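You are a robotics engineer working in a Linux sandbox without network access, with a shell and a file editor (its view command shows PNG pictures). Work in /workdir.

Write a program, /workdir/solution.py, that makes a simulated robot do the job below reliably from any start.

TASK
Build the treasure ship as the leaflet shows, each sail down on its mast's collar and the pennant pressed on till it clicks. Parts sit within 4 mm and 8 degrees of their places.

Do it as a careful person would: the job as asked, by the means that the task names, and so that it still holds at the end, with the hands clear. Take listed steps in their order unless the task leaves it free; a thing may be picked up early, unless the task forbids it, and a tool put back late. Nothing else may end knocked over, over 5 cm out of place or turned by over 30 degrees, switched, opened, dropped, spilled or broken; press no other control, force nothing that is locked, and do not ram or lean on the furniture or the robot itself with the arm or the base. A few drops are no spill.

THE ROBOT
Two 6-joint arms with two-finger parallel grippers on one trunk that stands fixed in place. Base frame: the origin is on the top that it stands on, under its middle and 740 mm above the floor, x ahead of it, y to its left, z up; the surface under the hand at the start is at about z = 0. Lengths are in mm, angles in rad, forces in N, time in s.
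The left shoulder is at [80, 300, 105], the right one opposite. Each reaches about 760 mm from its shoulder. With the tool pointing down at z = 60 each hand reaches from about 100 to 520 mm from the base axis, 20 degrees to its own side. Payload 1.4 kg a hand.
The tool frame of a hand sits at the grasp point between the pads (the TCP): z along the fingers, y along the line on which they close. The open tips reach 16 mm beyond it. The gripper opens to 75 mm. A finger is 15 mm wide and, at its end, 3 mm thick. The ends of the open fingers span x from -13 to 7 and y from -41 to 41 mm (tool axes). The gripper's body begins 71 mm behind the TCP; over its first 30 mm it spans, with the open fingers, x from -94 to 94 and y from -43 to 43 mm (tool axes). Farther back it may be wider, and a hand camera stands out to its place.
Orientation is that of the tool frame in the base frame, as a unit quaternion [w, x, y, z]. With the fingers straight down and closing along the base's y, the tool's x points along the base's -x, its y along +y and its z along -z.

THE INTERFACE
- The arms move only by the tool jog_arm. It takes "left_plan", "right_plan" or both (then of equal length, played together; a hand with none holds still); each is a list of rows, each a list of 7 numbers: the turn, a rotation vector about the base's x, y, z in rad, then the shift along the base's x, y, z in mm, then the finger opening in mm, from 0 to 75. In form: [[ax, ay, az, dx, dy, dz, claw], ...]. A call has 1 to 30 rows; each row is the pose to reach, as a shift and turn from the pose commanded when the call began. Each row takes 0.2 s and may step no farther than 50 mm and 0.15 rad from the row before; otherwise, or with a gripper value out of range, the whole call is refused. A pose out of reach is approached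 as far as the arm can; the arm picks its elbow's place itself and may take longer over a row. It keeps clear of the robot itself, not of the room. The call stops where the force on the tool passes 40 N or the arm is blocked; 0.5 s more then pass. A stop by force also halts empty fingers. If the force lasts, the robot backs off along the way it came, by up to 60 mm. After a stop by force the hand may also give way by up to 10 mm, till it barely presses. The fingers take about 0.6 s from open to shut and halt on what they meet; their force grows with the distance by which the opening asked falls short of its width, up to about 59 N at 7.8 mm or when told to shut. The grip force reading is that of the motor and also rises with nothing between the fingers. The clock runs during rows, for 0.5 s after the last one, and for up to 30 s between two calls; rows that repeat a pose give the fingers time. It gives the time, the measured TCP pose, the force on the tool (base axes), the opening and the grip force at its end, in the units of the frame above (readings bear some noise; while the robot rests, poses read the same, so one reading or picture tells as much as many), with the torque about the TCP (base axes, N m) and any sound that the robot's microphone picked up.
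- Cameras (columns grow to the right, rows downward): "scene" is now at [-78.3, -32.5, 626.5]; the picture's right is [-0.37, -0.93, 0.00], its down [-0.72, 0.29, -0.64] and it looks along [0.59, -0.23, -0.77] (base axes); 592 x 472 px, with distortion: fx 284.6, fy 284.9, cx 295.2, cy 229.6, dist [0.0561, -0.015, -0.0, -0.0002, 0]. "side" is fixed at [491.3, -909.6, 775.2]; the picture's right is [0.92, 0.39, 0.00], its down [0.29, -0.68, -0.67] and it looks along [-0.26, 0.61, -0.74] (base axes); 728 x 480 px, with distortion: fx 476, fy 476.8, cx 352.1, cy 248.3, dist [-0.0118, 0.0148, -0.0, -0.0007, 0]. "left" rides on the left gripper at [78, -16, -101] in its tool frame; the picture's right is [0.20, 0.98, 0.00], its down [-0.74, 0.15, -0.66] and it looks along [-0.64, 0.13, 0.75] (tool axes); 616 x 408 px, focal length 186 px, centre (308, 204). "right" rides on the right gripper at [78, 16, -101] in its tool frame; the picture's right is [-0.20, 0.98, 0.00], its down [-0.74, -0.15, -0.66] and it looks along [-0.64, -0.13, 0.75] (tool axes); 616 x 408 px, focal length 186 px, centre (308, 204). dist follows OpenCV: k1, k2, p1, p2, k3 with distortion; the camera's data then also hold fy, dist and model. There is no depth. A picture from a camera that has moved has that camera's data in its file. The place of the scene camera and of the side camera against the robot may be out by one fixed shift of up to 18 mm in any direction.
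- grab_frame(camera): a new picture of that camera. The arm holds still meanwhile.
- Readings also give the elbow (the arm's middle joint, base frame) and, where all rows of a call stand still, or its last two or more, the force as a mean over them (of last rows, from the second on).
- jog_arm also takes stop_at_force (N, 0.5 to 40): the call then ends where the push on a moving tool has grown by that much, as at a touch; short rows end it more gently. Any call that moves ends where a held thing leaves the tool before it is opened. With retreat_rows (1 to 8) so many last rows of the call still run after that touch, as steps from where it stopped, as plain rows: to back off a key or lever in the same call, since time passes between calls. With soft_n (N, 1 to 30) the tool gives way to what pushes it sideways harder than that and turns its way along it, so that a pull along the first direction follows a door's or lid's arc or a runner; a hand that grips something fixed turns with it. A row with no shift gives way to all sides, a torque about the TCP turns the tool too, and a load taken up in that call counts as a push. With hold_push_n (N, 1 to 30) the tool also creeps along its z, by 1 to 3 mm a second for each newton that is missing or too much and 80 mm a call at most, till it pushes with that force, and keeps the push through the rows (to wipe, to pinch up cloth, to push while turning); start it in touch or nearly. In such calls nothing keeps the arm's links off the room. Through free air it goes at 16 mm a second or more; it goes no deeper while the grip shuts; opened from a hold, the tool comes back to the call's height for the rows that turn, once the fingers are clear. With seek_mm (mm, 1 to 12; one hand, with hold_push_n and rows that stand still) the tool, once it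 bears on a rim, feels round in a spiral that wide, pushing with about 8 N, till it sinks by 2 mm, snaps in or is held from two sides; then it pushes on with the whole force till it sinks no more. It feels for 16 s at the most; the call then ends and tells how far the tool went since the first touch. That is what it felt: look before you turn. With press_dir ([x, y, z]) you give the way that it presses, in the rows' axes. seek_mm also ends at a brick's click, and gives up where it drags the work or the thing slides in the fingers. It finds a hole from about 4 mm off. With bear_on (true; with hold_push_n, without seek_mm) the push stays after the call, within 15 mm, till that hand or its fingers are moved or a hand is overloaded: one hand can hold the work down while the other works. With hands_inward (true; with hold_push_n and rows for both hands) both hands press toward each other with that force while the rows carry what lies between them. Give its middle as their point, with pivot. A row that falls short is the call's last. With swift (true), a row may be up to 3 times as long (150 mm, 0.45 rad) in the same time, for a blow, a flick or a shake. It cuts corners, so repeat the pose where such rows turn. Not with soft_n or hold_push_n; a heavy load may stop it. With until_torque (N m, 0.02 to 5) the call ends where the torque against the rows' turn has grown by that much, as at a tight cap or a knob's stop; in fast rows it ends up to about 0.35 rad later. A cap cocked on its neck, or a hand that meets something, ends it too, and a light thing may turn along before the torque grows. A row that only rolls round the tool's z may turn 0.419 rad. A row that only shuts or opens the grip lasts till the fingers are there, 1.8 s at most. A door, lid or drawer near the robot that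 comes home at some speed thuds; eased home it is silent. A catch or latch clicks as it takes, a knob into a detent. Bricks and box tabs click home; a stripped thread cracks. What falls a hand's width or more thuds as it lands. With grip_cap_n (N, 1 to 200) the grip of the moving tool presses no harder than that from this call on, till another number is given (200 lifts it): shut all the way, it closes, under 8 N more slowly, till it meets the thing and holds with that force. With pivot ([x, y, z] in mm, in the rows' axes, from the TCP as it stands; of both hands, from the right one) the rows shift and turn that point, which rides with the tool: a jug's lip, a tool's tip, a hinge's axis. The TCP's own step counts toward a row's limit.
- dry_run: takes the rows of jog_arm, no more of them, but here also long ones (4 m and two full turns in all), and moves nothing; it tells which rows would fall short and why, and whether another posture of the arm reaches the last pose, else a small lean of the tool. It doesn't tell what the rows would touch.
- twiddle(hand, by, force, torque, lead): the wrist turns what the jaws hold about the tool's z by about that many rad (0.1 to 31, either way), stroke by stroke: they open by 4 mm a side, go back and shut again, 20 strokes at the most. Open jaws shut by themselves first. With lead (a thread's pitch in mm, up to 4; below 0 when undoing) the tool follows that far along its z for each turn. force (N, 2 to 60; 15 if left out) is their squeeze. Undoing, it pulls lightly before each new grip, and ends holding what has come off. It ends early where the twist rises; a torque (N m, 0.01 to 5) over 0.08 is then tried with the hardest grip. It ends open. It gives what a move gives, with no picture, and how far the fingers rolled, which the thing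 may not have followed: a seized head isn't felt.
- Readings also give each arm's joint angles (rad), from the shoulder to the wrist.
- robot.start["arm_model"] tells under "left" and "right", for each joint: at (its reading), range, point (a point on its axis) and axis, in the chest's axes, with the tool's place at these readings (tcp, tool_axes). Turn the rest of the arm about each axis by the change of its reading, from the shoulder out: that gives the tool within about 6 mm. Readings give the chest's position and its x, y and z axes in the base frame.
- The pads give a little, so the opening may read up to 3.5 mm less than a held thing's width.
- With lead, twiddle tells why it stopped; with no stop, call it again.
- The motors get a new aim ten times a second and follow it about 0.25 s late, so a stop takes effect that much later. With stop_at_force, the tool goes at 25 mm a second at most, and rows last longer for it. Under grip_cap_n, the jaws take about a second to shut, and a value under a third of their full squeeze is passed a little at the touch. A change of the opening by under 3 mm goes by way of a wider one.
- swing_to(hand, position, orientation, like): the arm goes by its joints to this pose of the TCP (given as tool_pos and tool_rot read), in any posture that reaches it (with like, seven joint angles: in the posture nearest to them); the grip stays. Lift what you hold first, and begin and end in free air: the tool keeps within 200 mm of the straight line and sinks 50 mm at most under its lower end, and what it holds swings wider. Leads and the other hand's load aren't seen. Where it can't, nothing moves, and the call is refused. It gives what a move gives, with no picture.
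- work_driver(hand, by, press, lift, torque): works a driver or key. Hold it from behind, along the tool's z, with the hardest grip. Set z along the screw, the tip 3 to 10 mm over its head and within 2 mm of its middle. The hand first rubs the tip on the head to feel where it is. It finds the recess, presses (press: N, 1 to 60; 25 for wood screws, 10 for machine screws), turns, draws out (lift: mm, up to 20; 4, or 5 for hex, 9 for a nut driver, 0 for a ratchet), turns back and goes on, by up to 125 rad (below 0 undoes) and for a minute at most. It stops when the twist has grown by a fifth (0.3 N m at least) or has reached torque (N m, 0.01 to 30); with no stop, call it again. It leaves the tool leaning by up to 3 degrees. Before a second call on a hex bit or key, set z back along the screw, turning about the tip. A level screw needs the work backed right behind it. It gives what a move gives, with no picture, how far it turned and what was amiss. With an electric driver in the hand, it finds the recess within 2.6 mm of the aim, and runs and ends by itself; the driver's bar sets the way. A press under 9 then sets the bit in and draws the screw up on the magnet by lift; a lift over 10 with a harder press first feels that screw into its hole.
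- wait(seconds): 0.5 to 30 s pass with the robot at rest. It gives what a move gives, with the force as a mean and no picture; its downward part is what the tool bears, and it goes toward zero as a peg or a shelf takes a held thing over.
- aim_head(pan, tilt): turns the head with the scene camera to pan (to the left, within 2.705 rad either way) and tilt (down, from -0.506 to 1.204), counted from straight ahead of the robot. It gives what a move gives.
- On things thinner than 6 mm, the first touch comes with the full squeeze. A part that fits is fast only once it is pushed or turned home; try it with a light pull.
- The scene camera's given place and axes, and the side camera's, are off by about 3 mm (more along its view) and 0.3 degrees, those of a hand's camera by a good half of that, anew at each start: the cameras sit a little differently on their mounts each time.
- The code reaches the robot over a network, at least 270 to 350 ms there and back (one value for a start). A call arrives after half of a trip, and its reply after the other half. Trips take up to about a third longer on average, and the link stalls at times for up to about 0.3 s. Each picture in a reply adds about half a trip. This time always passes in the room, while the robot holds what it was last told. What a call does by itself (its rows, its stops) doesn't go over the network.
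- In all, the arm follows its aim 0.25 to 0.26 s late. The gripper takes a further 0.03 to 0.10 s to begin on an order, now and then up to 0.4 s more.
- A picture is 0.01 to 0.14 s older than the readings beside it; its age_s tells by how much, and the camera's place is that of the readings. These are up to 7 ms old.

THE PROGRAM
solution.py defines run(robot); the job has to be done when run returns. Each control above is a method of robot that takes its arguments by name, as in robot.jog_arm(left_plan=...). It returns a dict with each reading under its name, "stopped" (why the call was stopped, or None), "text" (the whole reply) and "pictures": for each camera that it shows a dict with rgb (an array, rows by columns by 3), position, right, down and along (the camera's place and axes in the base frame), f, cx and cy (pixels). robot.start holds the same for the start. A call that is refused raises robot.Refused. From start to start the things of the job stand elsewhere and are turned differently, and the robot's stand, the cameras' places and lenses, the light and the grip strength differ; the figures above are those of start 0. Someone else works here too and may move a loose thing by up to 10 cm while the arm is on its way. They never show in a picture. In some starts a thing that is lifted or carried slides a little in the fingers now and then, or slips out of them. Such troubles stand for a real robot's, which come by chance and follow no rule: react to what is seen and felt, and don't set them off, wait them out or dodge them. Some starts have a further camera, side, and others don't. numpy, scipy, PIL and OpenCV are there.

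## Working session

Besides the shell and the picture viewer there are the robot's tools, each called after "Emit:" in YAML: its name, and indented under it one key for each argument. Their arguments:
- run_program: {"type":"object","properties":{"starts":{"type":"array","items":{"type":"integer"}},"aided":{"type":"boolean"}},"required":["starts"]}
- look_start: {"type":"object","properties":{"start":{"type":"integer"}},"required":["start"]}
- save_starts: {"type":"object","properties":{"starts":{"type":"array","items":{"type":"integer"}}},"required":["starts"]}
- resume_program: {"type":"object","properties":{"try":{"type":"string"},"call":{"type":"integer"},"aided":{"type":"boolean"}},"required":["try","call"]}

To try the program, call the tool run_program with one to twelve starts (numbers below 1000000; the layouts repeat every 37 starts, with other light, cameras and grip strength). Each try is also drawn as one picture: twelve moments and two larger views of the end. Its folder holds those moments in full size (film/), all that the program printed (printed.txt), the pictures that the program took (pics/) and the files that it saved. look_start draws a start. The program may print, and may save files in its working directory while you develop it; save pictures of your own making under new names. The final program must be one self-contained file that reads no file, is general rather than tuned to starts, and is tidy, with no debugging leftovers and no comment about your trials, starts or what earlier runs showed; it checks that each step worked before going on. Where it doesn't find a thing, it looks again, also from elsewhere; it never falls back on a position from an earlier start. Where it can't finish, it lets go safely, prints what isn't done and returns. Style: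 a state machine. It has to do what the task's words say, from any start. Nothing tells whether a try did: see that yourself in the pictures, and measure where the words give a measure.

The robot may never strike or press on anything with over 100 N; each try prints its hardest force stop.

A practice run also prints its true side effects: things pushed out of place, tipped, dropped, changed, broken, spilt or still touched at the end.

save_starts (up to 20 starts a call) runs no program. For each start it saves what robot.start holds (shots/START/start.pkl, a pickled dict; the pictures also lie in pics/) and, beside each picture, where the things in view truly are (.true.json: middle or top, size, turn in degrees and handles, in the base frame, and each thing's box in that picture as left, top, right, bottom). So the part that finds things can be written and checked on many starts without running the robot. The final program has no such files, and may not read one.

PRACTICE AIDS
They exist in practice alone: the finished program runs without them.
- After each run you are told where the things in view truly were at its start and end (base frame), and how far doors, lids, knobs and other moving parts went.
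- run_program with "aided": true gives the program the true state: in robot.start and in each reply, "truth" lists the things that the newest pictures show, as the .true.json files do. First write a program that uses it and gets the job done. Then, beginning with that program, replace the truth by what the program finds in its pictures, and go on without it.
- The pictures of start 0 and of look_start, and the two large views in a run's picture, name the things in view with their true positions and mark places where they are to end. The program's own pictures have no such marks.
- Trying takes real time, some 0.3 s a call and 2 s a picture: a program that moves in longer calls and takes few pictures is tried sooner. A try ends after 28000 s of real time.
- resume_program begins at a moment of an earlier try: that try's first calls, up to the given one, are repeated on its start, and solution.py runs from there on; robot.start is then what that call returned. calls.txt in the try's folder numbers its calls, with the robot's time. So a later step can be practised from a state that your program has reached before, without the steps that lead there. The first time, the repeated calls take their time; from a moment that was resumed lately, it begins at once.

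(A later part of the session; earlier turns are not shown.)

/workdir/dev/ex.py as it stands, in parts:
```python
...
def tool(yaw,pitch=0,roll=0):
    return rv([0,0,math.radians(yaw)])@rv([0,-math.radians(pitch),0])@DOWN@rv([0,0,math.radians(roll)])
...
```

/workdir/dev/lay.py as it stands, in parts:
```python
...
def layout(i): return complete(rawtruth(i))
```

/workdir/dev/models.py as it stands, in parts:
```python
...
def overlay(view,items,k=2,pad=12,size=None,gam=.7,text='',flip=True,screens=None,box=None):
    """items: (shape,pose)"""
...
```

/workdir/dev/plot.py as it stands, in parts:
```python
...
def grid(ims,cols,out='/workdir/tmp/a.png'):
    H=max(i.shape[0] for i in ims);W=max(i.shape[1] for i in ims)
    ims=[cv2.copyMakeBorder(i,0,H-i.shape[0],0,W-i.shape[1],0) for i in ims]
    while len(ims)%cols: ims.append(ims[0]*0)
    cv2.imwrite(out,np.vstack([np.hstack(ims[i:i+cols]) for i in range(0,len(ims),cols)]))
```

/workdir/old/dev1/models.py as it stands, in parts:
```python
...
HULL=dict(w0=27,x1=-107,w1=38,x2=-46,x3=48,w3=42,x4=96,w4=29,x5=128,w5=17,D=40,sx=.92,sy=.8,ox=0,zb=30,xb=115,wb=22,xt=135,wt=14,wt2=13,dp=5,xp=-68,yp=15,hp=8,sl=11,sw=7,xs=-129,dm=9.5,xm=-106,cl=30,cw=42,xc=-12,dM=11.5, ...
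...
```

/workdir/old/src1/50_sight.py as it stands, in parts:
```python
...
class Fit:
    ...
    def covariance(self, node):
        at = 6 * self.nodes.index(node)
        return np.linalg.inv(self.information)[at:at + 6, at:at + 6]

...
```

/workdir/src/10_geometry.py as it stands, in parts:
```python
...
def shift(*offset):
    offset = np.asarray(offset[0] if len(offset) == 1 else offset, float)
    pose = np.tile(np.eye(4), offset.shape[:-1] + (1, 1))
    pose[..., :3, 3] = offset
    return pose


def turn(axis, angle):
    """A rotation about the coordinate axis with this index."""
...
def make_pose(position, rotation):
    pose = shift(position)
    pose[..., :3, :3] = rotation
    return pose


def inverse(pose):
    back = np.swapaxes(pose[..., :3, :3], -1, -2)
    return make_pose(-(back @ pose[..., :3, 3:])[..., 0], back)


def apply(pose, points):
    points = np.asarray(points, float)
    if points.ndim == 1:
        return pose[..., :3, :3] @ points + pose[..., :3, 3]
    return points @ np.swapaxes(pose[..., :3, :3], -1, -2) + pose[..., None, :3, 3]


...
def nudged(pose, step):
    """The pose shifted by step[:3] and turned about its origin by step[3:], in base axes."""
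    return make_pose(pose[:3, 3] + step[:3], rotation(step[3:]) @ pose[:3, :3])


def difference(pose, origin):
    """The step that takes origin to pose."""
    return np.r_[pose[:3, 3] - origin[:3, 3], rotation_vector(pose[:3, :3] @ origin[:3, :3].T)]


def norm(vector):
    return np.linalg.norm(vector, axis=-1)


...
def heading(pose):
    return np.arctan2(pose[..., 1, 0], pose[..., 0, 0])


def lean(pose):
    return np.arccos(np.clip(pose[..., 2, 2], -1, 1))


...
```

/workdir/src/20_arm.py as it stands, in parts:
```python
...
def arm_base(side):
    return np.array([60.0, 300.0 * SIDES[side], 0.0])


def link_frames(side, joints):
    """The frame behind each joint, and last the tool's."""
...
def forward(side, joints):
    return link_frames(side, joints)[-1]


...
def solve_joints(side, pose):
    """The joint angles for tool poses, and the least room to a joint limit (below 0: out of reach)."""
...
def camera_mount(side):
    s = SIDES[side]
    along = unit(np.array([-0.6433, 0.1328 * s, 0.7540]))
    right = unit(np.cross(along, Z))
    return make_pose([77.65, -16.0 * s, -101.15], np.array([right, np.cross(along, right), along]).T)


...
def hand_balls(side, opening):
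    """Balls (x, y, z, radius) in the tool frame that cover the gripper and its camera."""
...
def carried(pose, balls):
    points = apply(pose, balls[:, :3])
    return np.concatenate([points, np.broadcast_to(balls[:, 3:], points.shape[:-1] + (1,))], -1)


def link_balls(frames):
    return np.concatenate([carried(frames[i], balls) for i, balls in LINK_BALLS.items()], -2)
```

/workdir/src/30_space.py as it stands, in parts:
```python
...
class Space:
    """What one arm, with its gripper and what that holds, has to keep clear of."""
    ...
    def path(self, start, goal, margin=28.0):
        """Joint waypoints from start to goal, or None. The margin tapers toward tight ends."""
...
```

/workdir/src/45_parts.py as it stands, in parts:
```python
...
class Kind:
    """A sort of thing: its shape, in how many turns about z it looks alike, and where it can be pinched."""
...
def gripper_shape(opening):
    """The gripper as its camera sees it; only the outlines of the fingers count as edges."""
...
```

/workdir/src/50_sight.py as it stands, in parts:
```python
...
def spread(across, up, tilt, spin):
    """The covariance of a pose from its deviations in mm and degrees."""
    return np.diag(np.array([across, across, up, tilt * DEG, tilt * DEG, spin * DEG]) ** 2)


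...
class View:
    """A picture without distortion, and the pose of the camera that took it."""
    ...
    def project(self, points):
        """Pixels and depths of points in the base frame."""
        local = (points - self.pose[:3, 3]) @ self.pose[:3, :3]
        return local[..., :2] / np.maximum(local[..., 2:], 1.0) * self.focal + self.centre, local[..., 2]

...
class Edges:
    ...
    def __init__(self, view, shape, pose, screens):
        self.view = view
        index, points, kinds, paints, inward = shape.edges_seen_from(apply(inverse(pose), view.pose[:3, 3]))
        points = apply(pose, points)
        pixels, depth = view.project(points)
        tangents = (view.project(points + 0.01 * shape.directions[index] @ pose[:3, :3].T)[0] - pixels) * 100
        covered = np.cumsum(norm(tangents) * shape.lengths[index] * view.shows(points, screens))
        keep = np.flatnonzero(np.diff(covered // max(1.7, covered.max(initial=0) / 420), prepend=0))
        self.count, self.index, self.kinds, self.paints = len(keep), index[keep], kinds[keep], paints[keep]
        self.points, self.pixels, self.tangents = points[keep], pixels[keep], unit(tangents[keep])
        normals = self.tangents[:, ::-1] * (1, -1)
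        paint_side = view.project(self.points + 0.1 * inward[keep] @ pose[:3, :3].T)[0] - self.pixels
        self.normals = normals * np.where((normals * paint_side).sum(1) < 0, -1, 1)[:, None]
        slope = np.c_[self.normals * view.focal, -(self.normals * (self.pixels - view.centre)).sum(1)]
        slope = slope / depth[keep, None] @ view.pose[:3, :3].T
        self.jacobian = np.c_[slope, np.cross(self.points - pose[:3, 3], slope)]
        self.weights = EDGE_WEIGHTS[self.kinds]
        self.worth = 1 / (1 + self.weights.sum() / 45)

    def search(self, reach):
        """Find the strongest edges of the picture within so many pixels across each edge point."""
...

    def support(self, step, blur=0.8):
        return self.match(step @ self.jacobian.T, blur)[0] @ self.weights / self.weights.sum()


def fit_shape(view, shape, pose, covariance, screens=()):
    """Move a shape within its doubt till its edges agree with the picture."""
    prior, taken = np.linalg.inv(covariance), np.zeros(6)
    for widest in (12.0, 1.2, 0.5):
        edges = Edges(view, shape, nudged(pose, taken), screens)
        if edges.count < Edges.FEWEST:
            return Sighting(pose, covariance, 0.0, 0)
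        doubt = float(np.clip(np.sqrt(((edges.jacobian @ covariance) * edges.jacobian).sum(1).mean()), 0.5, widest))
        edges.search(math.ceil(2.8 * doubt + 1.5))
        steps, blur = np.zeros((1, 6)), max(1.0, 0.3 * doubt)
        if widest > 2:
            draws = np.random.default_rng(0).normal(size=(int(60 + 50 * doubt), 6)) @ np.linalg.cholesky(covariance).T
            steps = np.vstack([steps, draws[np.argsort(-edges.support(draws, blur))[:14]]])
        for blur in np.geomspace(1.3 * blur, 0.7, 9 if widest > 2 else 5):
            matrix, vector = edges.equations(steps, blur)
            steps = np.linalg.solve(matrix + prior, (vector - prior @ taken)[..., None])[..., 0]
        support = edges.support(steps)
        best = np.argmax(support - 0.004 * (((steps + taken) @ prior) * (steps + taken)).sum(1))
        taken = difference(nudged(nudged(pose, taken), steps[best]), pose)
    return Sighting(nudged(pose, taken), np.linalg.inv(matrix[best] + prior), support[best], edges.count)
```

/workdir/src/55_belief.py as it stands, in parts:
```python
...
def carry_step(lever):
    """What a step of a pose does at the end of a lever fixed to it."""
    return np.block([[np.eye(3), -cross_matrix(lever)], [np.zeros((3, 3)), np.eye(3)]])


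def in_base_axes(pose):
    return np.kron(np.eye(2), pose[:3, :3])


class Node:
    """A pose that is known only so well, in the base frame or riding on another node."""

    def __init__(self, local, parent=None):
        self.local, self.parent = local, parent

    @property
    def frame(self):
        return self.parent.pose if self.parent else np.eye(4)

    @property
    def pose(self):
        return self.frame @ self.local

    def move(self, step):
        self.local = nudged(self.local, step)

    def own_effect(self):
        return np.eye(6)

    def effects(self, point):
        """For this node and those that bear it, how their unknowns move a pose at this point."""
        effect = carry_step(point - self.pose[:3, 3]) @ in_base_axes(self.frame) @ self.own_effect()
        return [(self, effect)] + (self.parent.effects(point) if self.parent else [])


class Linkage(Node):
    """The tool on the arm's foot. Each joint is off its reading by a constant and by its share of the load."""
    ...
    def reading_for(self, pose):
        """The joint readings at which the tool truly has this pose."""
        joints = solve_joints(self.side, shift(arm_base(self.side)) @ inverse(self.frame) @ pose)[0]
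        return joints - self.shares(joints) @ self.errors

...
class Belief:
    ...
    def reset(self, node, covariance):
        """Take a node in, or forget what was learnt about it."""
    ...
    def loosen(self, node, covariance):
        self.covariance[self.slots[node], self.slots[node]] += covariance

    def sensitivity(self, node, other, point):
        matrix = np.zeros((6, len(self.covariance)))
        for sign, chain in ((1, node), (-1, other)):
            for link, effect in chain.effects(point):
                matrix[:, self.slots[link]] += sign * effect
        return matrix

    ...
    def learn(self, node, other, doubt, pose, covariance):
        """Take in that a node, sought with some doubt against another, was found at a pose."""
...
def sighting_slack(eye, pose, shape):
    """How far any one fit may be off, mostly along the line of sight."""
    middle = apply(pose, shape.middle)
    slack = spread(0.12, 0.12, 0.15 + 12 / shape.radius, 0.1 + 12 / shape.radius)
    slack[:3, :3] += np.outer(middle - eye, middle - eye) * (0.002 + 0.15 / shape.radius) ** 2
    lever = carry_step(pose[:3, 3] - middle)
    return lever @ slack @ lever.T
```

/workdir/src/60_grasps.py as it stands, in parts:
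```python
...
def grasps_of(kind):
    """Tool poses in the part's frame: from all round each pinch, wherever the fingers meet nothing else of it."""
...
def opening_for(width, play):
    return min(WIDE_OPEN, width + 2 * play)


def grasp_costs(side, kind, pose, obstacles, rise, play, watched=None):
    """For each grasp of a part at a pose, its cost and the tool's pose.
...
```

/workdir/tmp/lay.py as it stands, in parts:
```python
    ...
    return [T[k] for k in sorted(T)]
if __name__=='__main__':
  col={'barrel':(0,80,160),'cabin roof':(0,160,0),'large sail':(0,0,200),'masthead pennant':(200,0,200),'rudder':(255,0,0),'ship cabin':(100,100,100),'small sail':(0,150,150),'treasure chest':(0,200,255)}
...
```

```bash
cd /workdir; python - <<'E'
s=open('src/55_belief.py').read()
s=s.replace('''class Node:
    """A pose that is known only so well, in the base frame or riding on another node."""

    def __init__(self, local, parent=None):
        self.local, self.parent = local, parent

    @property
    def frame(self):
        return self.parent.pose if self.parent else np.eye(4)

    @property
    def pose(self):
        return self.frame @ self.local
''','''def about(pivot, pose, covariance):
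    """The covariance of a pose whose doubt is given about a pivot."""
    lever = carry_step(pose[:3, 3] - pivot)
    return lever @ covariance @ lever.T


class World:
    pose = np.eye(4)

    @staticmethod
    def effects(point):
        return []


class Node:
    """A pose that is known only so well, in the base frame or riding on another node."""

    def __init__(self, local, parent=World):
        self.local, self.parent = local, parent

    @property
    def pose(self):
        return self.parent.pose @ self.local
''')
s=s.replace("in_base_axes(self.frame)","in_base_axes(self.parent.pose)").replace("(self.parent.effects(point) if self.parent else [])","self.parent.effects(point)").replace("inverse(self.frame)","inverse(self.parent.pose)")
s=s.replace('''    def sensitivity(''','''    def fade(self, node, kept, covariance):
        """Keep only a share of what was learnt about a small error."""
        slot = self.slots[node]
        node.local = nudged(np.eye(4), kept * difference(node.local, np.eye(4)))
        self.covariance[slot] *= kept
        self.covariance[:, slot] *= kept
        self.loosen(node, (1 - kept ** 2) * covariance)

    def attach(self, node, parent):
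        """Let a node ride on another from now on."""
        slot, matrix = self.slots[node], in_base_axes(parent.pose).T @ self.sensitivity(node, parent, node.pose[:3, 3])
        self.covariance[slot] = matrix @ self.covariance
        self.covariance[:, slot] = self.covariance @ matrix.T
        node.local, node.parent = inverse(parent.pose) @ node.pose, parent

    def sensitivity(''')
s=s.replace('''    lever = carry_step(pose[:3, 3] - middle)
    return lever @ slack @ lever.T
''','''    return about(middle, pose, slack)
''')
open('src/55_belief.py','w').write(s)
s=open('src/50_sight.py').read()
s=s.replace('''        self.worth = 1 / (1 + self.weights.sum() / 45)
''','''        self.worth = 1 / (1 + self.weights.sum() / 45)
        self.leeway = max(0.8, 0.6 * view.focal / max(60, depth.mean()))
''')
s=s.replace("def support(self, step, blur=0.8)","def support(self, step, blur)").replace("support = edges.support(steps)","support = edges.support(steps, edges.leeway)")
open('src/50_sight.py','w').write(s)
E
cat > src/70_rig.py <<'E'
# --------------------------------------------------------------------------
# The robot at work: moving its arms and looking at things that it knows.
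# --------------------------------------------------------------------------

# Friction holds each joint anywhere within this band about its command; a fading shake frees it.
FRICTION_BAND = np.array([6, 13, -14, 10, 6, 7]) * 1e-3
SETTLE, SETTLE_GENTLY = np.linspace(2.8, 0.7, 8), np.linspace(2.0, 0.8, 6)
TOOL_JITTER = spread(1.4, 1.4, 0.4, 0.4)
PARKED = {side: np.array([1.3 * sign, -0.9, 2.0, 1.0, 0, 0]) for side, sign in SIDES.items()}
SEEN = 0.42


class Setback(Exception):
    """A step didn't work."""


class Thing(Node):
    def __init__(self, kind, pose):
        super().__init__(pose)
        self.kind, self.shape = kind, kind.shape

    @property
    def middle(self):
        return apply(self.pose, self.shape.middle)


class Arm:
    def __init__(self, side, belief, reply):
        self.side, self.belief, self.held = side, belief, None
        foot = belief.reset(Node(shift(arm_base(side))), spread(4, 3, 0.9, 0.1))
        self.linkage = belief.reset(Linkage(side, foot), Linkage.DOUBT)
        self.tool = belief.reset(Node(np.eye(4), self.linkage), TOOL_JITTER)
        axes = in_base_axes(camera_mount(side))
        self.camera = belief.reset(Node(camera_mount(side), self.tool), axes @ spread(1.5, 3.5, 0.2, 0.2) @ axes.T)
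        self.read(reply)
        self.aim, self.sag = self.linkage.joints, np.zeros(6)
        self.command, self.opening = forward(side, self.aim), min(self.width, WIDE_OPEN)

    def read(self, reply):
        w, x, y, z = reply[self.side + "_tool_rot"]
        self.read_pose(make_pose(reply[self.side + "_tool_pos"], Rotation.from_quat([x, y, z, w]).as_matrix()))
        self.width = reply[self.side + "_grip_width"]

    def read_pose(self, pose):
        joints = solve_joints(self.side, pose)[0]
        self.belief.fade(self.tool, math.exp(-norm((joints - self.linkage.joints) * JOINT_WEIGHTS) / 300), TOOL_JITTER)
        self.linkage.read(joints)

    @property
    def joints(self):
        """The joint angles of a faultless arm with the tool where it truly is."""
        return solve_joints(self.side, self.tool.pose)[0]

    def aim_for(self, pose):
        return self.linkage.reading_for(pose @ inverse(self.tool.local)) - self.sag

    def hand(self):
        load = carried(self.held.local, self.held.kind.balls) if self.held else NO_BALLS
        return np.vstack([hand_balls(self.side, max(self.opening, self.width)), load])

    def balls(self):
        frames = link_frames(self.side, self.joints)
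        return np.vstack([link_balls(frames), carried(frames[-1], self.hand())])


def eased(start, end, count):
    """So many points from start to end, closer together at both."""
    pace = np.minimum(np.minimum(np.arange(1, count + 1), np.arange(count, 0, -1)), 3)
    return start + np.outer(np.cumsum(pace) / pace.sum(), end - start)


class Rig:
    def __init__(self, robot):
        self.robot, self.belief, self.things, self.heard = robot, Belief(), [], ""
        self.arms = {side: Arm(side, self.belief, robot.start) for side in SIDES}

    def other(self, arm):
        return next(other for other in self.arms.values() if other is not arm)

    def obstacles(self, *ignored):
        return [(thing.shape, thing.pose) for thing in self.things if thing not in ignored]

    def space(self, arm):
        return Space(arm.side, arm.hand(), self.obstacles(arm.held), self.other(arm).balls())

    def play(self, arm, aims, shakes=(), **options):
        """Go through joint aims, one to a row, the last of them shaken by so many friction bands."""
        joints = np.array(aims)
        joints[len(joints) - len(shakes):] += np.outer(shakes * (-1) ** np.arange(len(shakes)), FRICTION_BAND)
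        poses = [arm.command]
        for pose in forward(arm.side, np.vstack([joints, aims[-1]])):
            step = difference(pose, poses[-1])
            count = int(max(norm(step[:3]) / 49, norm(step[3:]) / 0.145)) + 1
            poses += [nudged(poses[-1], step * (i + 1) / count) for i in range(count)]
        for first in range(1, len(poses), 30):
            chunk = poses[first:first + 30]
            rows = [np.r_[np.roll(difference(pose, arm.command), 3), arm.opening].tolist() for pose in chunk]
            reply = self.robot.jog_arm(**{arm.side + "_plan": rows}, **options)
            self.heard += reply["text"]
            self.belief.fade(arm.tool, 0.98, TOOL_JITTER)
            arm.read(reply)
            arm.command, arm.aim = chunk[-1], aims[-1]
            if reply["stopped"] or "out of reach" in reply["text"]:
                arm.aim = arm.linkage.joints
                arm.command = forward(arm.side, arm.aim)
                raise Setback(f"the {arm.side} arm stopped: {reply['stopped'] or 'out of reach'}")

    def glide(self, arm, pose, pace=12.0, shakes=(), **options):
        """Move the tool in a straight line, by so many mm a row, then shake it to rest."""
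        start, aim = forward(arm.side, arm.aim), arm.aim_for(pose)
        step = difference(forward(arm.side, aim), start)
        count = int(max(norm(step[:3]), 150 * norm(step[3:])) / pace) + 1
        aims = [solve_joints(arm.side, nudged(start, step * i / count))[0] for i in range(1, count)]
        self.play(arm, aims + [aim] * max(1, len(shakes)), np.array(shakes), **options)

    def settle(self, arm, pose, pace=12.0, shakes=SETTLE_GENTLY):
        """Glide to a pose in free air and note how far the arm sags there."""
        self.glide(arm, pose, pace, shakes)
        arm.sag += 0.6 * (np.clip(arm.linkage.joints - arm.aim, -0.015, 0.015) - arm.sag)

    def travel(self, arm, joints):
        """Go round all that stands in the way."""
        space = self.space(arm)
        route = space.path(arm.joints, joints) or space.path(arm.joints, joints, 14.0)
        if route is None:
            raise Setback(f"no free way for the {arm.side} arm")
        aims = []
        for start, end in zip(route, route[1:]):
            poses = forward(arm.side, np.linspace(start, end, 9))
            steps = np.array([difference(b, a) for a, b in zip(poses, poses[1:])])
            count = int(8 * max(norm(steps[:, :3]).max() / 40, norm(steps[:, 3:]).max() / 0.135)) + 3
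            aims += [arm.aim_for(pose) for pose in forward(arm.side, eased(start, end, count))]
        self.play(arm, aims, np.zeros(0))

    def reach(self, arm, pose):
        self.travel(arm, solve_joints(arm.side, pose)[0])

    def park(self, arm):
        if np.abs(arm.joints - PARKED[arm.side]).max() > 0.15:
            self.travel(arm, PARKED[arm.side])

    def set_fingers(self, arm, opening, **options):
        arm.opening = opening
        self.play(arm, [arm.aim], np.zeros(0), **options)

    def hand_view(self, arm):
        view = View(self.robot.grab_frame(camera=arm.side)["pictures"][arm.side])
        arm.read_pose(view.pose @ inverse(camera_mount(arm.side)))
        view.pose = arm.camera.pose
        return view

    def look(self, arm, *things):
        """Measure things with a hand's camera; gives how well each was seen."""
        view = self.hand_view(arm)
        gripper = gripper_shape(round(arm.width / 2) * 2)
        found = [self.measure(view, arm.camera, thing, [(gripper, arm.tool.pose)]) for thing in things]
        dev_look(self, arm, view, things, found)  # dev
        return found

    def wandering(self, thing):
        """How far a thing may have shifted since it was last seen: as a rule, and after a knock or a slip."""
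        if any(arm.held is thing for arm in self.arms.values()):
            slip = np.diag(np.array([3.5, 0.7, 3.5, 2 * DEG, 6 * DEG, 2 * DEG]) ** 2)
            return [about(np.zeros(3), thing.local, slip * share) for share in (0.003, 1)]
        if thing.kind in (SHORT_MAST, TALL_MAST):
            return [spread(0.1, 0.1, 0.2, 0.01), spread(2, 2, 2.5, 0.01)]
        spin = 0.01 if thing.kind.folds == Kind.ROUND else 250 / thing.shape.radius
        rock = 1.0 if thing.kind.pinches else 0.01
        return [spread(4, 2 * rock, 3 * rock, spin) * share for share in (0.002, 1)]

    def measure(self, view, camera, thing, screens=()):
        view.pose = camera.pose
        doubt = self.belief.doubt(thing, camera) + sighting_slack(view.pose[:3, 3], thing.pose, thing.shape)
        axes, screens = in_base_axes(thing.parent.pose), self.obstacles(thing) + list(screens)
        tries = [(fit_shape(view, thing.shape, thing.pose, doubt + axes @ extra @ axes.T, screens), extra) for extra in self.wandering(thing)]
        sighting, extra = tries[int(tries[1][0].quality > tries[0][0].quality + 0.06)]
        if sighting.count < 20:
            return 0.0
        if sighting.quality >= SEEN:
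            self.belief.loosen(thing, extra)
            self.belief.learn(thing, camera, doubt + axes @ extra @ axes.T, sighting.pose, sighting.covariance)
        return sighting.quality

    def calibrate_camera(self, arm):
        """Find out from the fingers in its picture how a hand's camera sits on its mount."""
        view = self.hand_view(arm)
        doubt = self.belief.doubt(arm.tool, arm.camera) + spread(0.2, 0.2, 0.2, 0.2)
        sighting = fit_shape(view, gripper_shape(round(arm.width)), arm.tool.pose, doubt)
        if sighting.quality >= SEEN:
            self.belief.learn(arm.tool, arm.camera, doubt, sighting.pose, sighting.covariance)
        note("fingers", arm.side, sighting.quality, difference(arm.camera.local, camera_mount(arm.side))[:3])  # dev
        return sighting.quality >= SEEN
E
cat > dev/hooks.py <<'E'
# dev hooks, exec'd after src
import time as _time, pickle as _pickle
np.set_printoptions(precision=1,suppress=True,linewidth=200)
DEV=dict(t=0,n=0,truth=[],pic=0,t0=_time.time())
def note(*a):
    with open('log.txt','a') as f: print('%d/%.0f'%(DEV['n'],DEV['t']),*[round(float(x),2) if isinstance(x,(float,np.floating)) else x for x in a],file=f)
def dd(a,b): return difference(a,b)*[1,1,1,1/DEG,1/DEG,1/DEG]
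class Spy:
    def __init__(s,r): s._r=r;s.start=r.start;s.Refused=r.Refused
    def __getattr__(s,n):
        def f(**k):
            r=getattr(s._r,n)(**k);DEV['n']+=1;DEV['t']=r.get('time_s',DEV['t'])
            if 'left_tool_pos' in r: DEV['last']=r
            if n=='grab_frame': DEV['truth']=r.get('truth',[]);DEV['picture']=r['pictures'][k['camera']]
            for t in r['text'].split('\n'):
                if t and t!='taken' and not t.startswith(('left_','right_','time_s','chest','head pan')) and t not in DEV.setdefault('plain',['done']): note('TEXT',t[:200])
            return r
        return f
_TN={'hull':('ship hull',0,0,29),'short mast':('short mast',0,0,73),'tall mast':('tall mast',0,0,100),'small sail':('small sail',-16.5,1.2,37),'large sail':('large sail',-27.1,.95,50),'cabin':('ship cabin',0,0,14),'roof':('cabin roof',0,0,13),'chest':('treasure chest',0,0,14.5),'barrel':('barrel',0,0,15),'rudder':('rudder',-13.5,0,28),'pennant':('masthead pennant',-13.2,0,13),'rigging tray':('ship rigging tray',0,0,13),'cargo tray':('ship cargo tray',0,0,12),'leaflet':('treasure ship leaflet',0,0,133)}
def truth_of(th):
    nm,*c=_TN[th.kind.name];c=apply(th.pose,c);L=[t for t in DEV['truth'] if t['name']==nm]
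    if not L: return ''
    t=min(L,key=lambda t:norm(t['centre']-c));per=360/th.kind.folds
    return 'err%s y%.0f t%.0f/%.0f z%.0f'%(c-t['centre'],(heading(th.pose)/DEG-t['yaw']+per/2)%per-per/2 if per>20 else 0,lean(th.pose)/DEG,t['tilt'],t['foot_top_z'][0])
def dev_look(rig,arm,view,things,found):
    note('look',arm.side[0] if arm else 's',*['| %s %.2f %s'%(t.kind.name,q,truth_of(t)) for t,q in zip(things,found)])
    if arm: view.pose=arm.camera.pose
    import os;os.makedirs('looks',exist_ok=True)
    _pickle.dump(dict(pic={**DEV['picture'],'rgb':cv2.imencode('.png',DEV['picture']['rgb'])[1]},pose=view.pose,tool=arm and arm.tool.pose,width=arm and arm.width,all=[(t.kind.name,t.pose) for t in rig.things],things=[(t.kind.name,t.pose,q) for t,q in zip(things,found)]),open('looks/%d.pkl'%DEV['n'],'wb'))
E
cat > dev/lib.py <<'E'
import os
os.environ.setdefault('OMP_NUM_THREADS','1');os.environ.setdefault('OPENBLAS_NUM_THREADS','1')
import glob as _g, pickle, sys, time, json
for _f in sorted(_g.glob('/workdir/src/*.py'))+['/workdir/dev/hooks.py']:
    exec(compile(open(_f).read(), _f, 'exec'), globals())
KINDS={k.name:k for k in list(globals().values()) if isinstance(k,Kind)}
def read_q(r,side):
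    q=np.array(r[side+'_joint angles'])[[0,1,3,4,5,6]]; q[4]-=math.pi/2
    if side=='left': q[[0,4,5]]*=-1
    return q
def read_T(r,side):
    w,x,y,z=r[side+'_tool_rot']; return make_pose(r[side+'_tool_pos'],Rotation.from_quat([x,y,z,w]).as_matrix())
E
cat > dev/lk.py <<'E'
# usage: lk.py run n1 n2 ...  (env FULL=1 whole picture, SZ size)
from models import *
def load(run,n):
    d=pickle.load(open(glob.glob(f'/workdir/runs/{run}/looks/{n}.pkl')[0],'rb'));d['pic']['rgb']=cv2.imdecode(d['pic']['rgb'],1);v=View(d['pic']);v.pose=d['pose'];return d,v
if __name__=='__main__':
    ims=[];run=None
    for n in sys.argv[1:]:
        if '_' in n: run=n.replace('_','_start');continue
        d,v=load(run,n);it=[(KINDS[k].shape,p) for k,p,q in d['things']]
        scr=it+[(KINDS[k].shape,p) for k,p in d['all'] if not any(np.allclose(p,b) for a,b in it)]+([(gripper_shape(round(d['width'])),d['tool'])] if d['tool'] is not None else [])
        small=[i for i in it if i[0].radius<120] or it
        if os.environ.get('FULL') or not it: kw=dict(k=float(os.environ.get('FULL',1)),pad=0,box=[(0,0),v.size])
        else: kw=dict(size=int(os.environ.get('SZ',330)),pad=int(os.environ.get('PAD',30)),box=np.clip(np.vstack([v.project(apply(p,s.corners))[0] for s,p in small]),0,v.size))
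        ims.append(overlay(v,[] if os.environ.get('RAW') else it,text=n+' '+' '.join('%.2f'%t[2] for t in d['things']),screens=scr,flip=d['tool'] is not None,**kw))
    grid(ims,min(len(ims),int(os.environ.get('COLS',2 if os.environ.get('FULL') else 4))))
E
cat > solution.py <<'E'
import sys; sys.path.insert(0,'/workdir/dev')
from lay import *
def pick(rig,arm,th,grasp,width,cap):
    arm.opening=opening_for(width,9)
    rig.reach(arm,th.pose@grasp@shift(0,0,-STAND_OFF));rig.settle(arm,th.pose@grasp@shift(0,0,-STAND_OFF),shakes=SETTLE);rig.look(arm,th)
    rig.settle(arm,th.pose@grasp@shift(0,0,-25));rig.look(arm,th)
    for i in range(2):
        rig.settle(arm,th.pose@grasp,8);rig.look(arm,th);e=dd(th.pose@grasp,arm.tool.pose);note('grasp err',e)
        if norm(e[:3])<1.3: break
    rig.set_fingers(arm,0,grip_cap_n=cap);note('width',arm.width,DEV['last'][arm.side+'_gripper_force'])
    rig.belief.attach(th,arm.tool);arm.held=th;rig.belief.loosen(th,about(np.zeros(3),th.local,np.diag([.5,1,.5,DEG,DEG,DEG])**2))
    rig.look(arm,th)
    rig.glide(arm,shift(0,0,LIFT)@arm.tool.pose,6);rig.look(arm,th);note('in hand',dd(th.local,inverse(grasp)),arm.width)
def place(rig,arm,th,bearer,hull,seat,step):
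    B=list(dict.fromkeys([hull,bearer,th]))
    tgt=lambda h:bearer.pose@seat@shift(0,0,h)@inverse(th.local)
    err=lambda h:dd(inverse(bearer.pose@seat)@th.pose,shift(0,0,h))
    h=step.entries[0]
    rig.reach(arm,tgt(h+HOVER));rig.settle(arm,tgt(h+HOVER),shakes=SETTLE);rig.look(arm,*B)
    for h in step.entries:
        for i in range(3):
            rig.settle(arm,tgt(h+4),6);rig.look(arm,*B);e=err(h+4);note('hover',e)
            if norm(e[:2])<.6: break
        rig.glide(arm,tgt(h-6),3,SETTLE_GENTLY);note('felt',err(h-6));rig.look(arm,*B);note('entered',err(h-6))
    for h in((-5,) if 'mast' not in step.name and step.name!='pennant' else (-6,-14,-22)):
        rig.glide(arm,tgt(h),4,SETTLE_GENTLY);note('felt',h,err(0),DEV['last'][arm.side+'_ft_force']);rig.look(arm,*B);note('down',err(0))
        if err(0)[2]>h+4 and step.name!='pennant': break
    rig.glide(arm,arm.tool.pose,4,SETTLE_GENTLY)
    rig.belief.attach(th,hull);arm.held=None;rig.set_fingers(arm,opening_for(arm.width,5))
    rig.belief.loosen(th,spread(1,1,2,2))
    rig.glide(arm,arm.tool.pose@shift(0,0,-STAND_OFF),8);rig.look(arm,*B);note('released',err(0),inverse(hull.pose)[:3]@th.pose[:,3])
def run(robot):
    robot=Spy(robot);rig=Rig(robot)
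    T=robot.start['truth'];c=[t for t in T if 'hull' in t['name']][0]['centre']
    i=min(range(37),key=lambda i:norm(dict(layout(i))[HULL][:2,3]-c[:2]))
    for k,p in layout(i): rig.things.append(rig.belief.reset(Thing(k,p),spread(2,.1,.1 if k not in(SHORT_MAST,TALL_MAST) else 1,2 if k.folds<5 else .01)))
    hull=[t for t in rig.things if t.kind is HULL][0];done={None:hull}
    for a in rig.arms.values(): rig.calibrate_camera(a);rig.park(a);rig.calibrate_camera(a)
    for s in STEPS:
        if s.name in('starboard barrel','aft mast','aft sail'): continue
        if s.bearer not in done: continue
        b=done[s.bearer];S=b.pose@shift(s.seat)
        if b.kind.folds>2: S=S@turn(2,heading(hull.pose)-heading(S))
        best=(np.inf,)
        for th in rig.things:
            if th.kind is s.kind and th not in done.values():
                for h in SIDES:
                    c1,t1=grasp_costs(h,s.kind,th.pose,rig.obstacles(th),LIFT,9)
                    for yaw in ((0,) if 'sail' not in s.name and s.name!='pennant' else (0,.6,-.6,1.2,-1.2,1.8,-1.8)):
                        c2,t2=grasp_costs(h,s.kind,S@turn(2,yaw),rig.obstacles(th),s.entries[0]+HOVER,5,apply(S,[0,0,s.entries[0]]));c=c1+c2+abs(yaw);g=c.argmin()
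                        if c[g]<best[0]: best=(c[g],th,h,g,t1[g],t2[g])
        if len(best)<2: note('NO PLAN',s.name);continue
        c,th,h,g,t1,t2=best;G=grasps_of(s.kind);arm=rig.arms[h];note('=====',s.name,h,c,'grasp',G.poses[g][:3,3],G.poses[g][:3,2],G.widths[g])
        th.local=t1@inverse(G.poses[g]);seat=inverse(b.pose)@t2@inverse(G.poses[g])
        try:
            rig.park(rig.other(arm));pick(rig,arm,th,G.poses[g],G.widths[g],30);place(rig,arm,th,b,hull,seat,s);done[s.name]=th
        except Setback as e:
            note('SETBACK',e);print(s.name,e)
            if arm.held and arm.width>1: return
            if arm.held: rig.things.remove(th);arm.held=None
    for a in rig.arms.values(): rig.park(a)
    print(time.time()-DEV['t0'],time.process_time())
E
```

```text
(no output)
```

Emit:
run_program:
  starts: [5,14,20]
  aided: true

```text
start 5: the program ran to its end; ended at 623 s after 310 calls; force stops 0; side effects: none; picture: runs/013_start5/film.png
truly, at the start (base frame, mm): ship hull middle [274.0, 66.0, 29.0], turned -87.0 degrees; short mast middle [360.0, -165.0, 81.0], turned -90.0 degrees; small sail middle [128.0, 122.0, 37.0], turned -19.0 degrees; tall mast middle [360.0, -235.0, 108.0], turned -90.0 degrees; large sail middle [281.0, -198.0, 58.0], turned -90.0 degrees; short mast middle [360.0, -305.0, 81.0], turned -90.0 degrees; small sail middle [125.0, -21.0, 37.0], turned -23.0 degrees; ship cabin middle [240.0, 481.0, 22.0], turned -106.0 degrees; cabin roof middle [320.0, 304.0, 21.0], turned 29.0 degrees; treasure chest middle [182.0, 37.0, 15.0], turned -5.0 degrees; barrel middle [427.0, 408.0, 15.0], turned -22.0 degrees; barrel middle [160.0, 173.0, 15.0], turned 123.0 degrees; rudder middle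 [353.0, 450.0, 36.0], turned -89.0 degrees; masthead pennant middle [459.0, -319.0, 13.0], turned -72.0 degrees; ship rigging tray middle [275.0, -235.0, 13.0], turned -90.0 degrees; ship cargo tray middle [285.0, 390.0, 12.0], turned -89.0 degrees
truly, at the end (base frame, mm): ship hull middle [274.0, 67.0, 29.0], turned -87.0 degrees; short mast middle [360.0, -165.0, 81.0], turned -90.0 degrees; small sail middle [265.0, 10.0, 49.0], turned 14.0 degrees; tall mast middle [278.0, 48.0, 116.0], turned -42.0 degrees; large sail middle [294.0, 71.0, 149.0], turned -122.0 degrees; short mast middle [356.0, -75.0, 31.0], turned 91.0 degrees; small sail middle [125.0, -21.0, 37.0], turned -23.0 degrees; ship cabin middle [271.0, 136.0, 54.0], turned 94.0 degrees; cabin roof middle [271.0, 135.0, 74.0], turned 93.0 degrees; treasure chest middle [274.0, 80.0, 45.0], turned -87.0 degrees; barrel middle [427.0, 408.0, 15.0], turned -22.0 degrees; barrel middle [160.0, 166.0, 15.0], turned 119.0 degrees; rudder middle [267.0, 208.0, 34.0], turned -87.0 degrees; masthead pennant middle [280.0, 63.0, 219.0], turned -88.0 degrees; ship cargo tray middle [285.0, 390.0, 12.0], turned -89.0 degrees; ship rigging tray middle [275.0, -235.0, 13.0], turned -90.0 degrees
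968.1848323345184 33.971458823

start 14: the program ran to its end; ended at 535 s after 278 calls; force stops 0; side effects: none; picture: runs/013_start14/film.png
truly, at the start (base frame, mm): ship hull middle [323.0, 6.0, 29.0], turned -84.0 degrees; short mast middle [410.0, -215.0, 81.0], turned -90.0 degrees; small sail middle [214.0, 45.0, 37.0], turned 0.0 degrees; tall mast middle [410.0, -285.0, 108.0], turned -90.0 degrees; large sail middle [331.0, -248.0, 58.0], turned -90.0 degrees; short mast middle [410.0, -355.0, 81.0], turned -90.0 degrees; small sail middle [200.0, -74.0, 37.0], turned 114.0 degrees; ship cabin middle [450.0, 8.0, 14.0], turned 36.0 degrees; cabin roof middle [127.0, 124.0, 13.0], turned 151.0 degrees; treasure chest middle [245.0, 362.0, 23.0], turned -43.0 degrees; barrel middle [536.0, 500.0, 15.0], turned 175.0 degrees; barrel middle [438.0, 344.0, 23.0], turned 43.0 degrees; rudder middle [404.0, 368.0, 36.0], turned -89.0 degrees; masthead pennant middle [403.0, -493.0, 13.0], turned -169.0 degrees; ship rigging tray middle [325.0, -285.0, 13.0], turned -90.0 degrees; ship cargo tray middle [335.0, 308.0, 12.0], turned -89.0 degrees
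truly, at the end (base frame, mm): ship hull middle [324.0, 3.0, 29.0], turned -83.0 degrees; short mast middle [410.0, -215.0, 81.0], turned -90.0 degrees; small sail middle [214.0, 45.0, 37.0], turned 0.0 degrees; tall mast middle [327.0, -17.0, 116.0], turned -39.0 degrees; large sail middle [331.0, -248.0, 58.0], turned -90.0 degrees; short mast middle [336.0, -90.0, 89.0], turned -38.0 degrees; small sail middle [270.0, -136.0, 9.0], turned -137.0 degrees; ship cabin middle [316.0, 71.0, 54.0], turned 97.0 degrees; cabin roof middle [316.0, 71.0, 74.0], turned -83.0 degrees; treasure chest middle [322.0, 17.0, 45.0], turned -83.0 degrees; barrel middle [350.0, -48.0, 45.0], turned 91.0 degrees; barrel middle [438.0, 344.0, 23.0], turned 43.0 degrees; rudder middle [307.0, 143.0, 34.0], turned -83.0 degrees; masthead pennant middle [326.0, -4.0, 219.0], turned -86.0 degrees; ship cargo tray middle [335.0, 308.0, 12.0], turned -89.0 degrees; ship rigging tray middle [325.0, -285.0, 13.0], turned -90.0 degrees
869.1501305103302 29.520232873

start 20: the program ran to its end; ended at 242 s after 126 calls; force stops 0; side effects: ship rudder is still touched; picture: runs/013_start20/film.png
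truly, at the start (base frame, mm): ship hull middle [285.0, -19.0, 29.0], turned 18.0 degrees; short mast middle [420.0, -209.0, 81.0], turned -94.0 degrees; small sail middle [365.0, -361.0, 45.0], turned -91.0 degrees; tall mast middle [416.0, -279.0, 108.0], turned -94.0 degrees; large sail middle [339.0, -236.0, 58.0], turned -94.0 degrees; short mast middle [411.0, -348.0, 81.0], turned -94.0 degrees; small sail middle [83.0, -115.0, 37.0], turned -143.0 degrees; ship cabin middle [251.0, 291.0, 22.0], turned 45.0 degrees; cabin roof middle [260.0, 142.0, 13.0], turned -78.0 degrees; treasure chest middle [394.0, 122.0, 15.0], turned 6.0 degrees; barrel middle [230.0, 384.0, 23.0], turned -54.0 degrees; barrel middle [195.0, 121.0, 15.0], turned 129.0 degrees; rudder middle [395.0, 383.0, 36.0], turned -90.0 degrees; masthead pennant middle [279.0, -275.0, 21.0], turned 8.0 degrees; ship rigging tray middle [331.0, -273.0, 13.0], turned -94.0 degrees; ship cargo tray middle [325.0, 325.0, 12.0], turned -90.0 degrees
truly, at the end (base frame, mm): ship hull middle [285.0, -19.0, 29.0], turned 18.0 degrees; short mast middle [420.0, -209.0, 81.0], turned -94.0 degrees; small sail middle [365.0, -361.0, 45.0], turned -91.0 degrees; tall mast middle [416.0, -279.0, 108.0], turned -94.0 degrees; large sail middle [339.0, -236.0, 58.0], turned -94.0 degrees; short mast middle [411.0, -348.0, 81.0], turned -94.0 degrees; small sail middle [83.0, -115.0, 37.0], turned -143.0 degrees; ship cabin middle [220.0, -40.0, 54.0], turned 19.0 degrees; cabin roof middle [220.0, -41.0, 74.0], turned -161.0 degrees; treasure chest middle [272.0, -23.0, 45.0], turned -162.0 degrees; barrel middle [230.0, 384.0, 23.0], turned -54.0 degrees; barrel middle [330.0, 17.0, 45.0], turned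 122.0 degrees; rudder middle [160.0, -50.0, 101.0], turned 20.0 degrees; masthead pennant middle [279.0, -275.0, 21.0], turned 8.0 degrees; ship rigging tray middle [331.0, -273.0, 13.0], turned -94.0 degrees; ship cargo tray middle [325.0, 325.0, 12.0], turned -90.0 degrees
rudder the left arm stopped: out of reach
```

```bash
cd /workdir; ls; ls src dev runs; wc -l src/* dev/*.py solution.py
```

```text
dev
old
pics
runs
shots
solution.py
src
start0
tmp
dev:
__pycache__
data.py
ex.py
hooks.py
lay.py
lib.py
lk.py
models.py
mont.py
mv.py
plot.py
pm.py

runs:
003_start4
004_start4
005_start6
006_start4
007_start4
008_start4
009_start4
010_start14
010_start20
010_start4
011_start14
011_start20
011_start4
012_start14
012_start20
013_start14
013_start20
013_start5

src:
10_geometry.py
20_arm.py
30_space.py
40_shapes.py
45_parts.py
50_sight.py
55_belief.py
60_grasps.py
70_rig.py
   95 src/10_geometry.py
  118 src/20_arm.py
   95 src/30_space.py
  157 src/40_shapes.py
  167 src/45_parts.py
  164 src/50_sight.py
  142 src/55_belief.py
   55 src/60_grasps.py
  192 src/70_rig.py
   49 dev/data.py
   71 dev/ex.py
   29 dev/hooks.py
   18 dev/lay.py
   12 dev/lib.py
   15 dev/lk.py
   28 dev/models.py
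   17 dev/mont.py
   54 dev/mv.py
   18 dev/plot.py
   74 dev/pm.py
   62 solution.py
 1632 total
```

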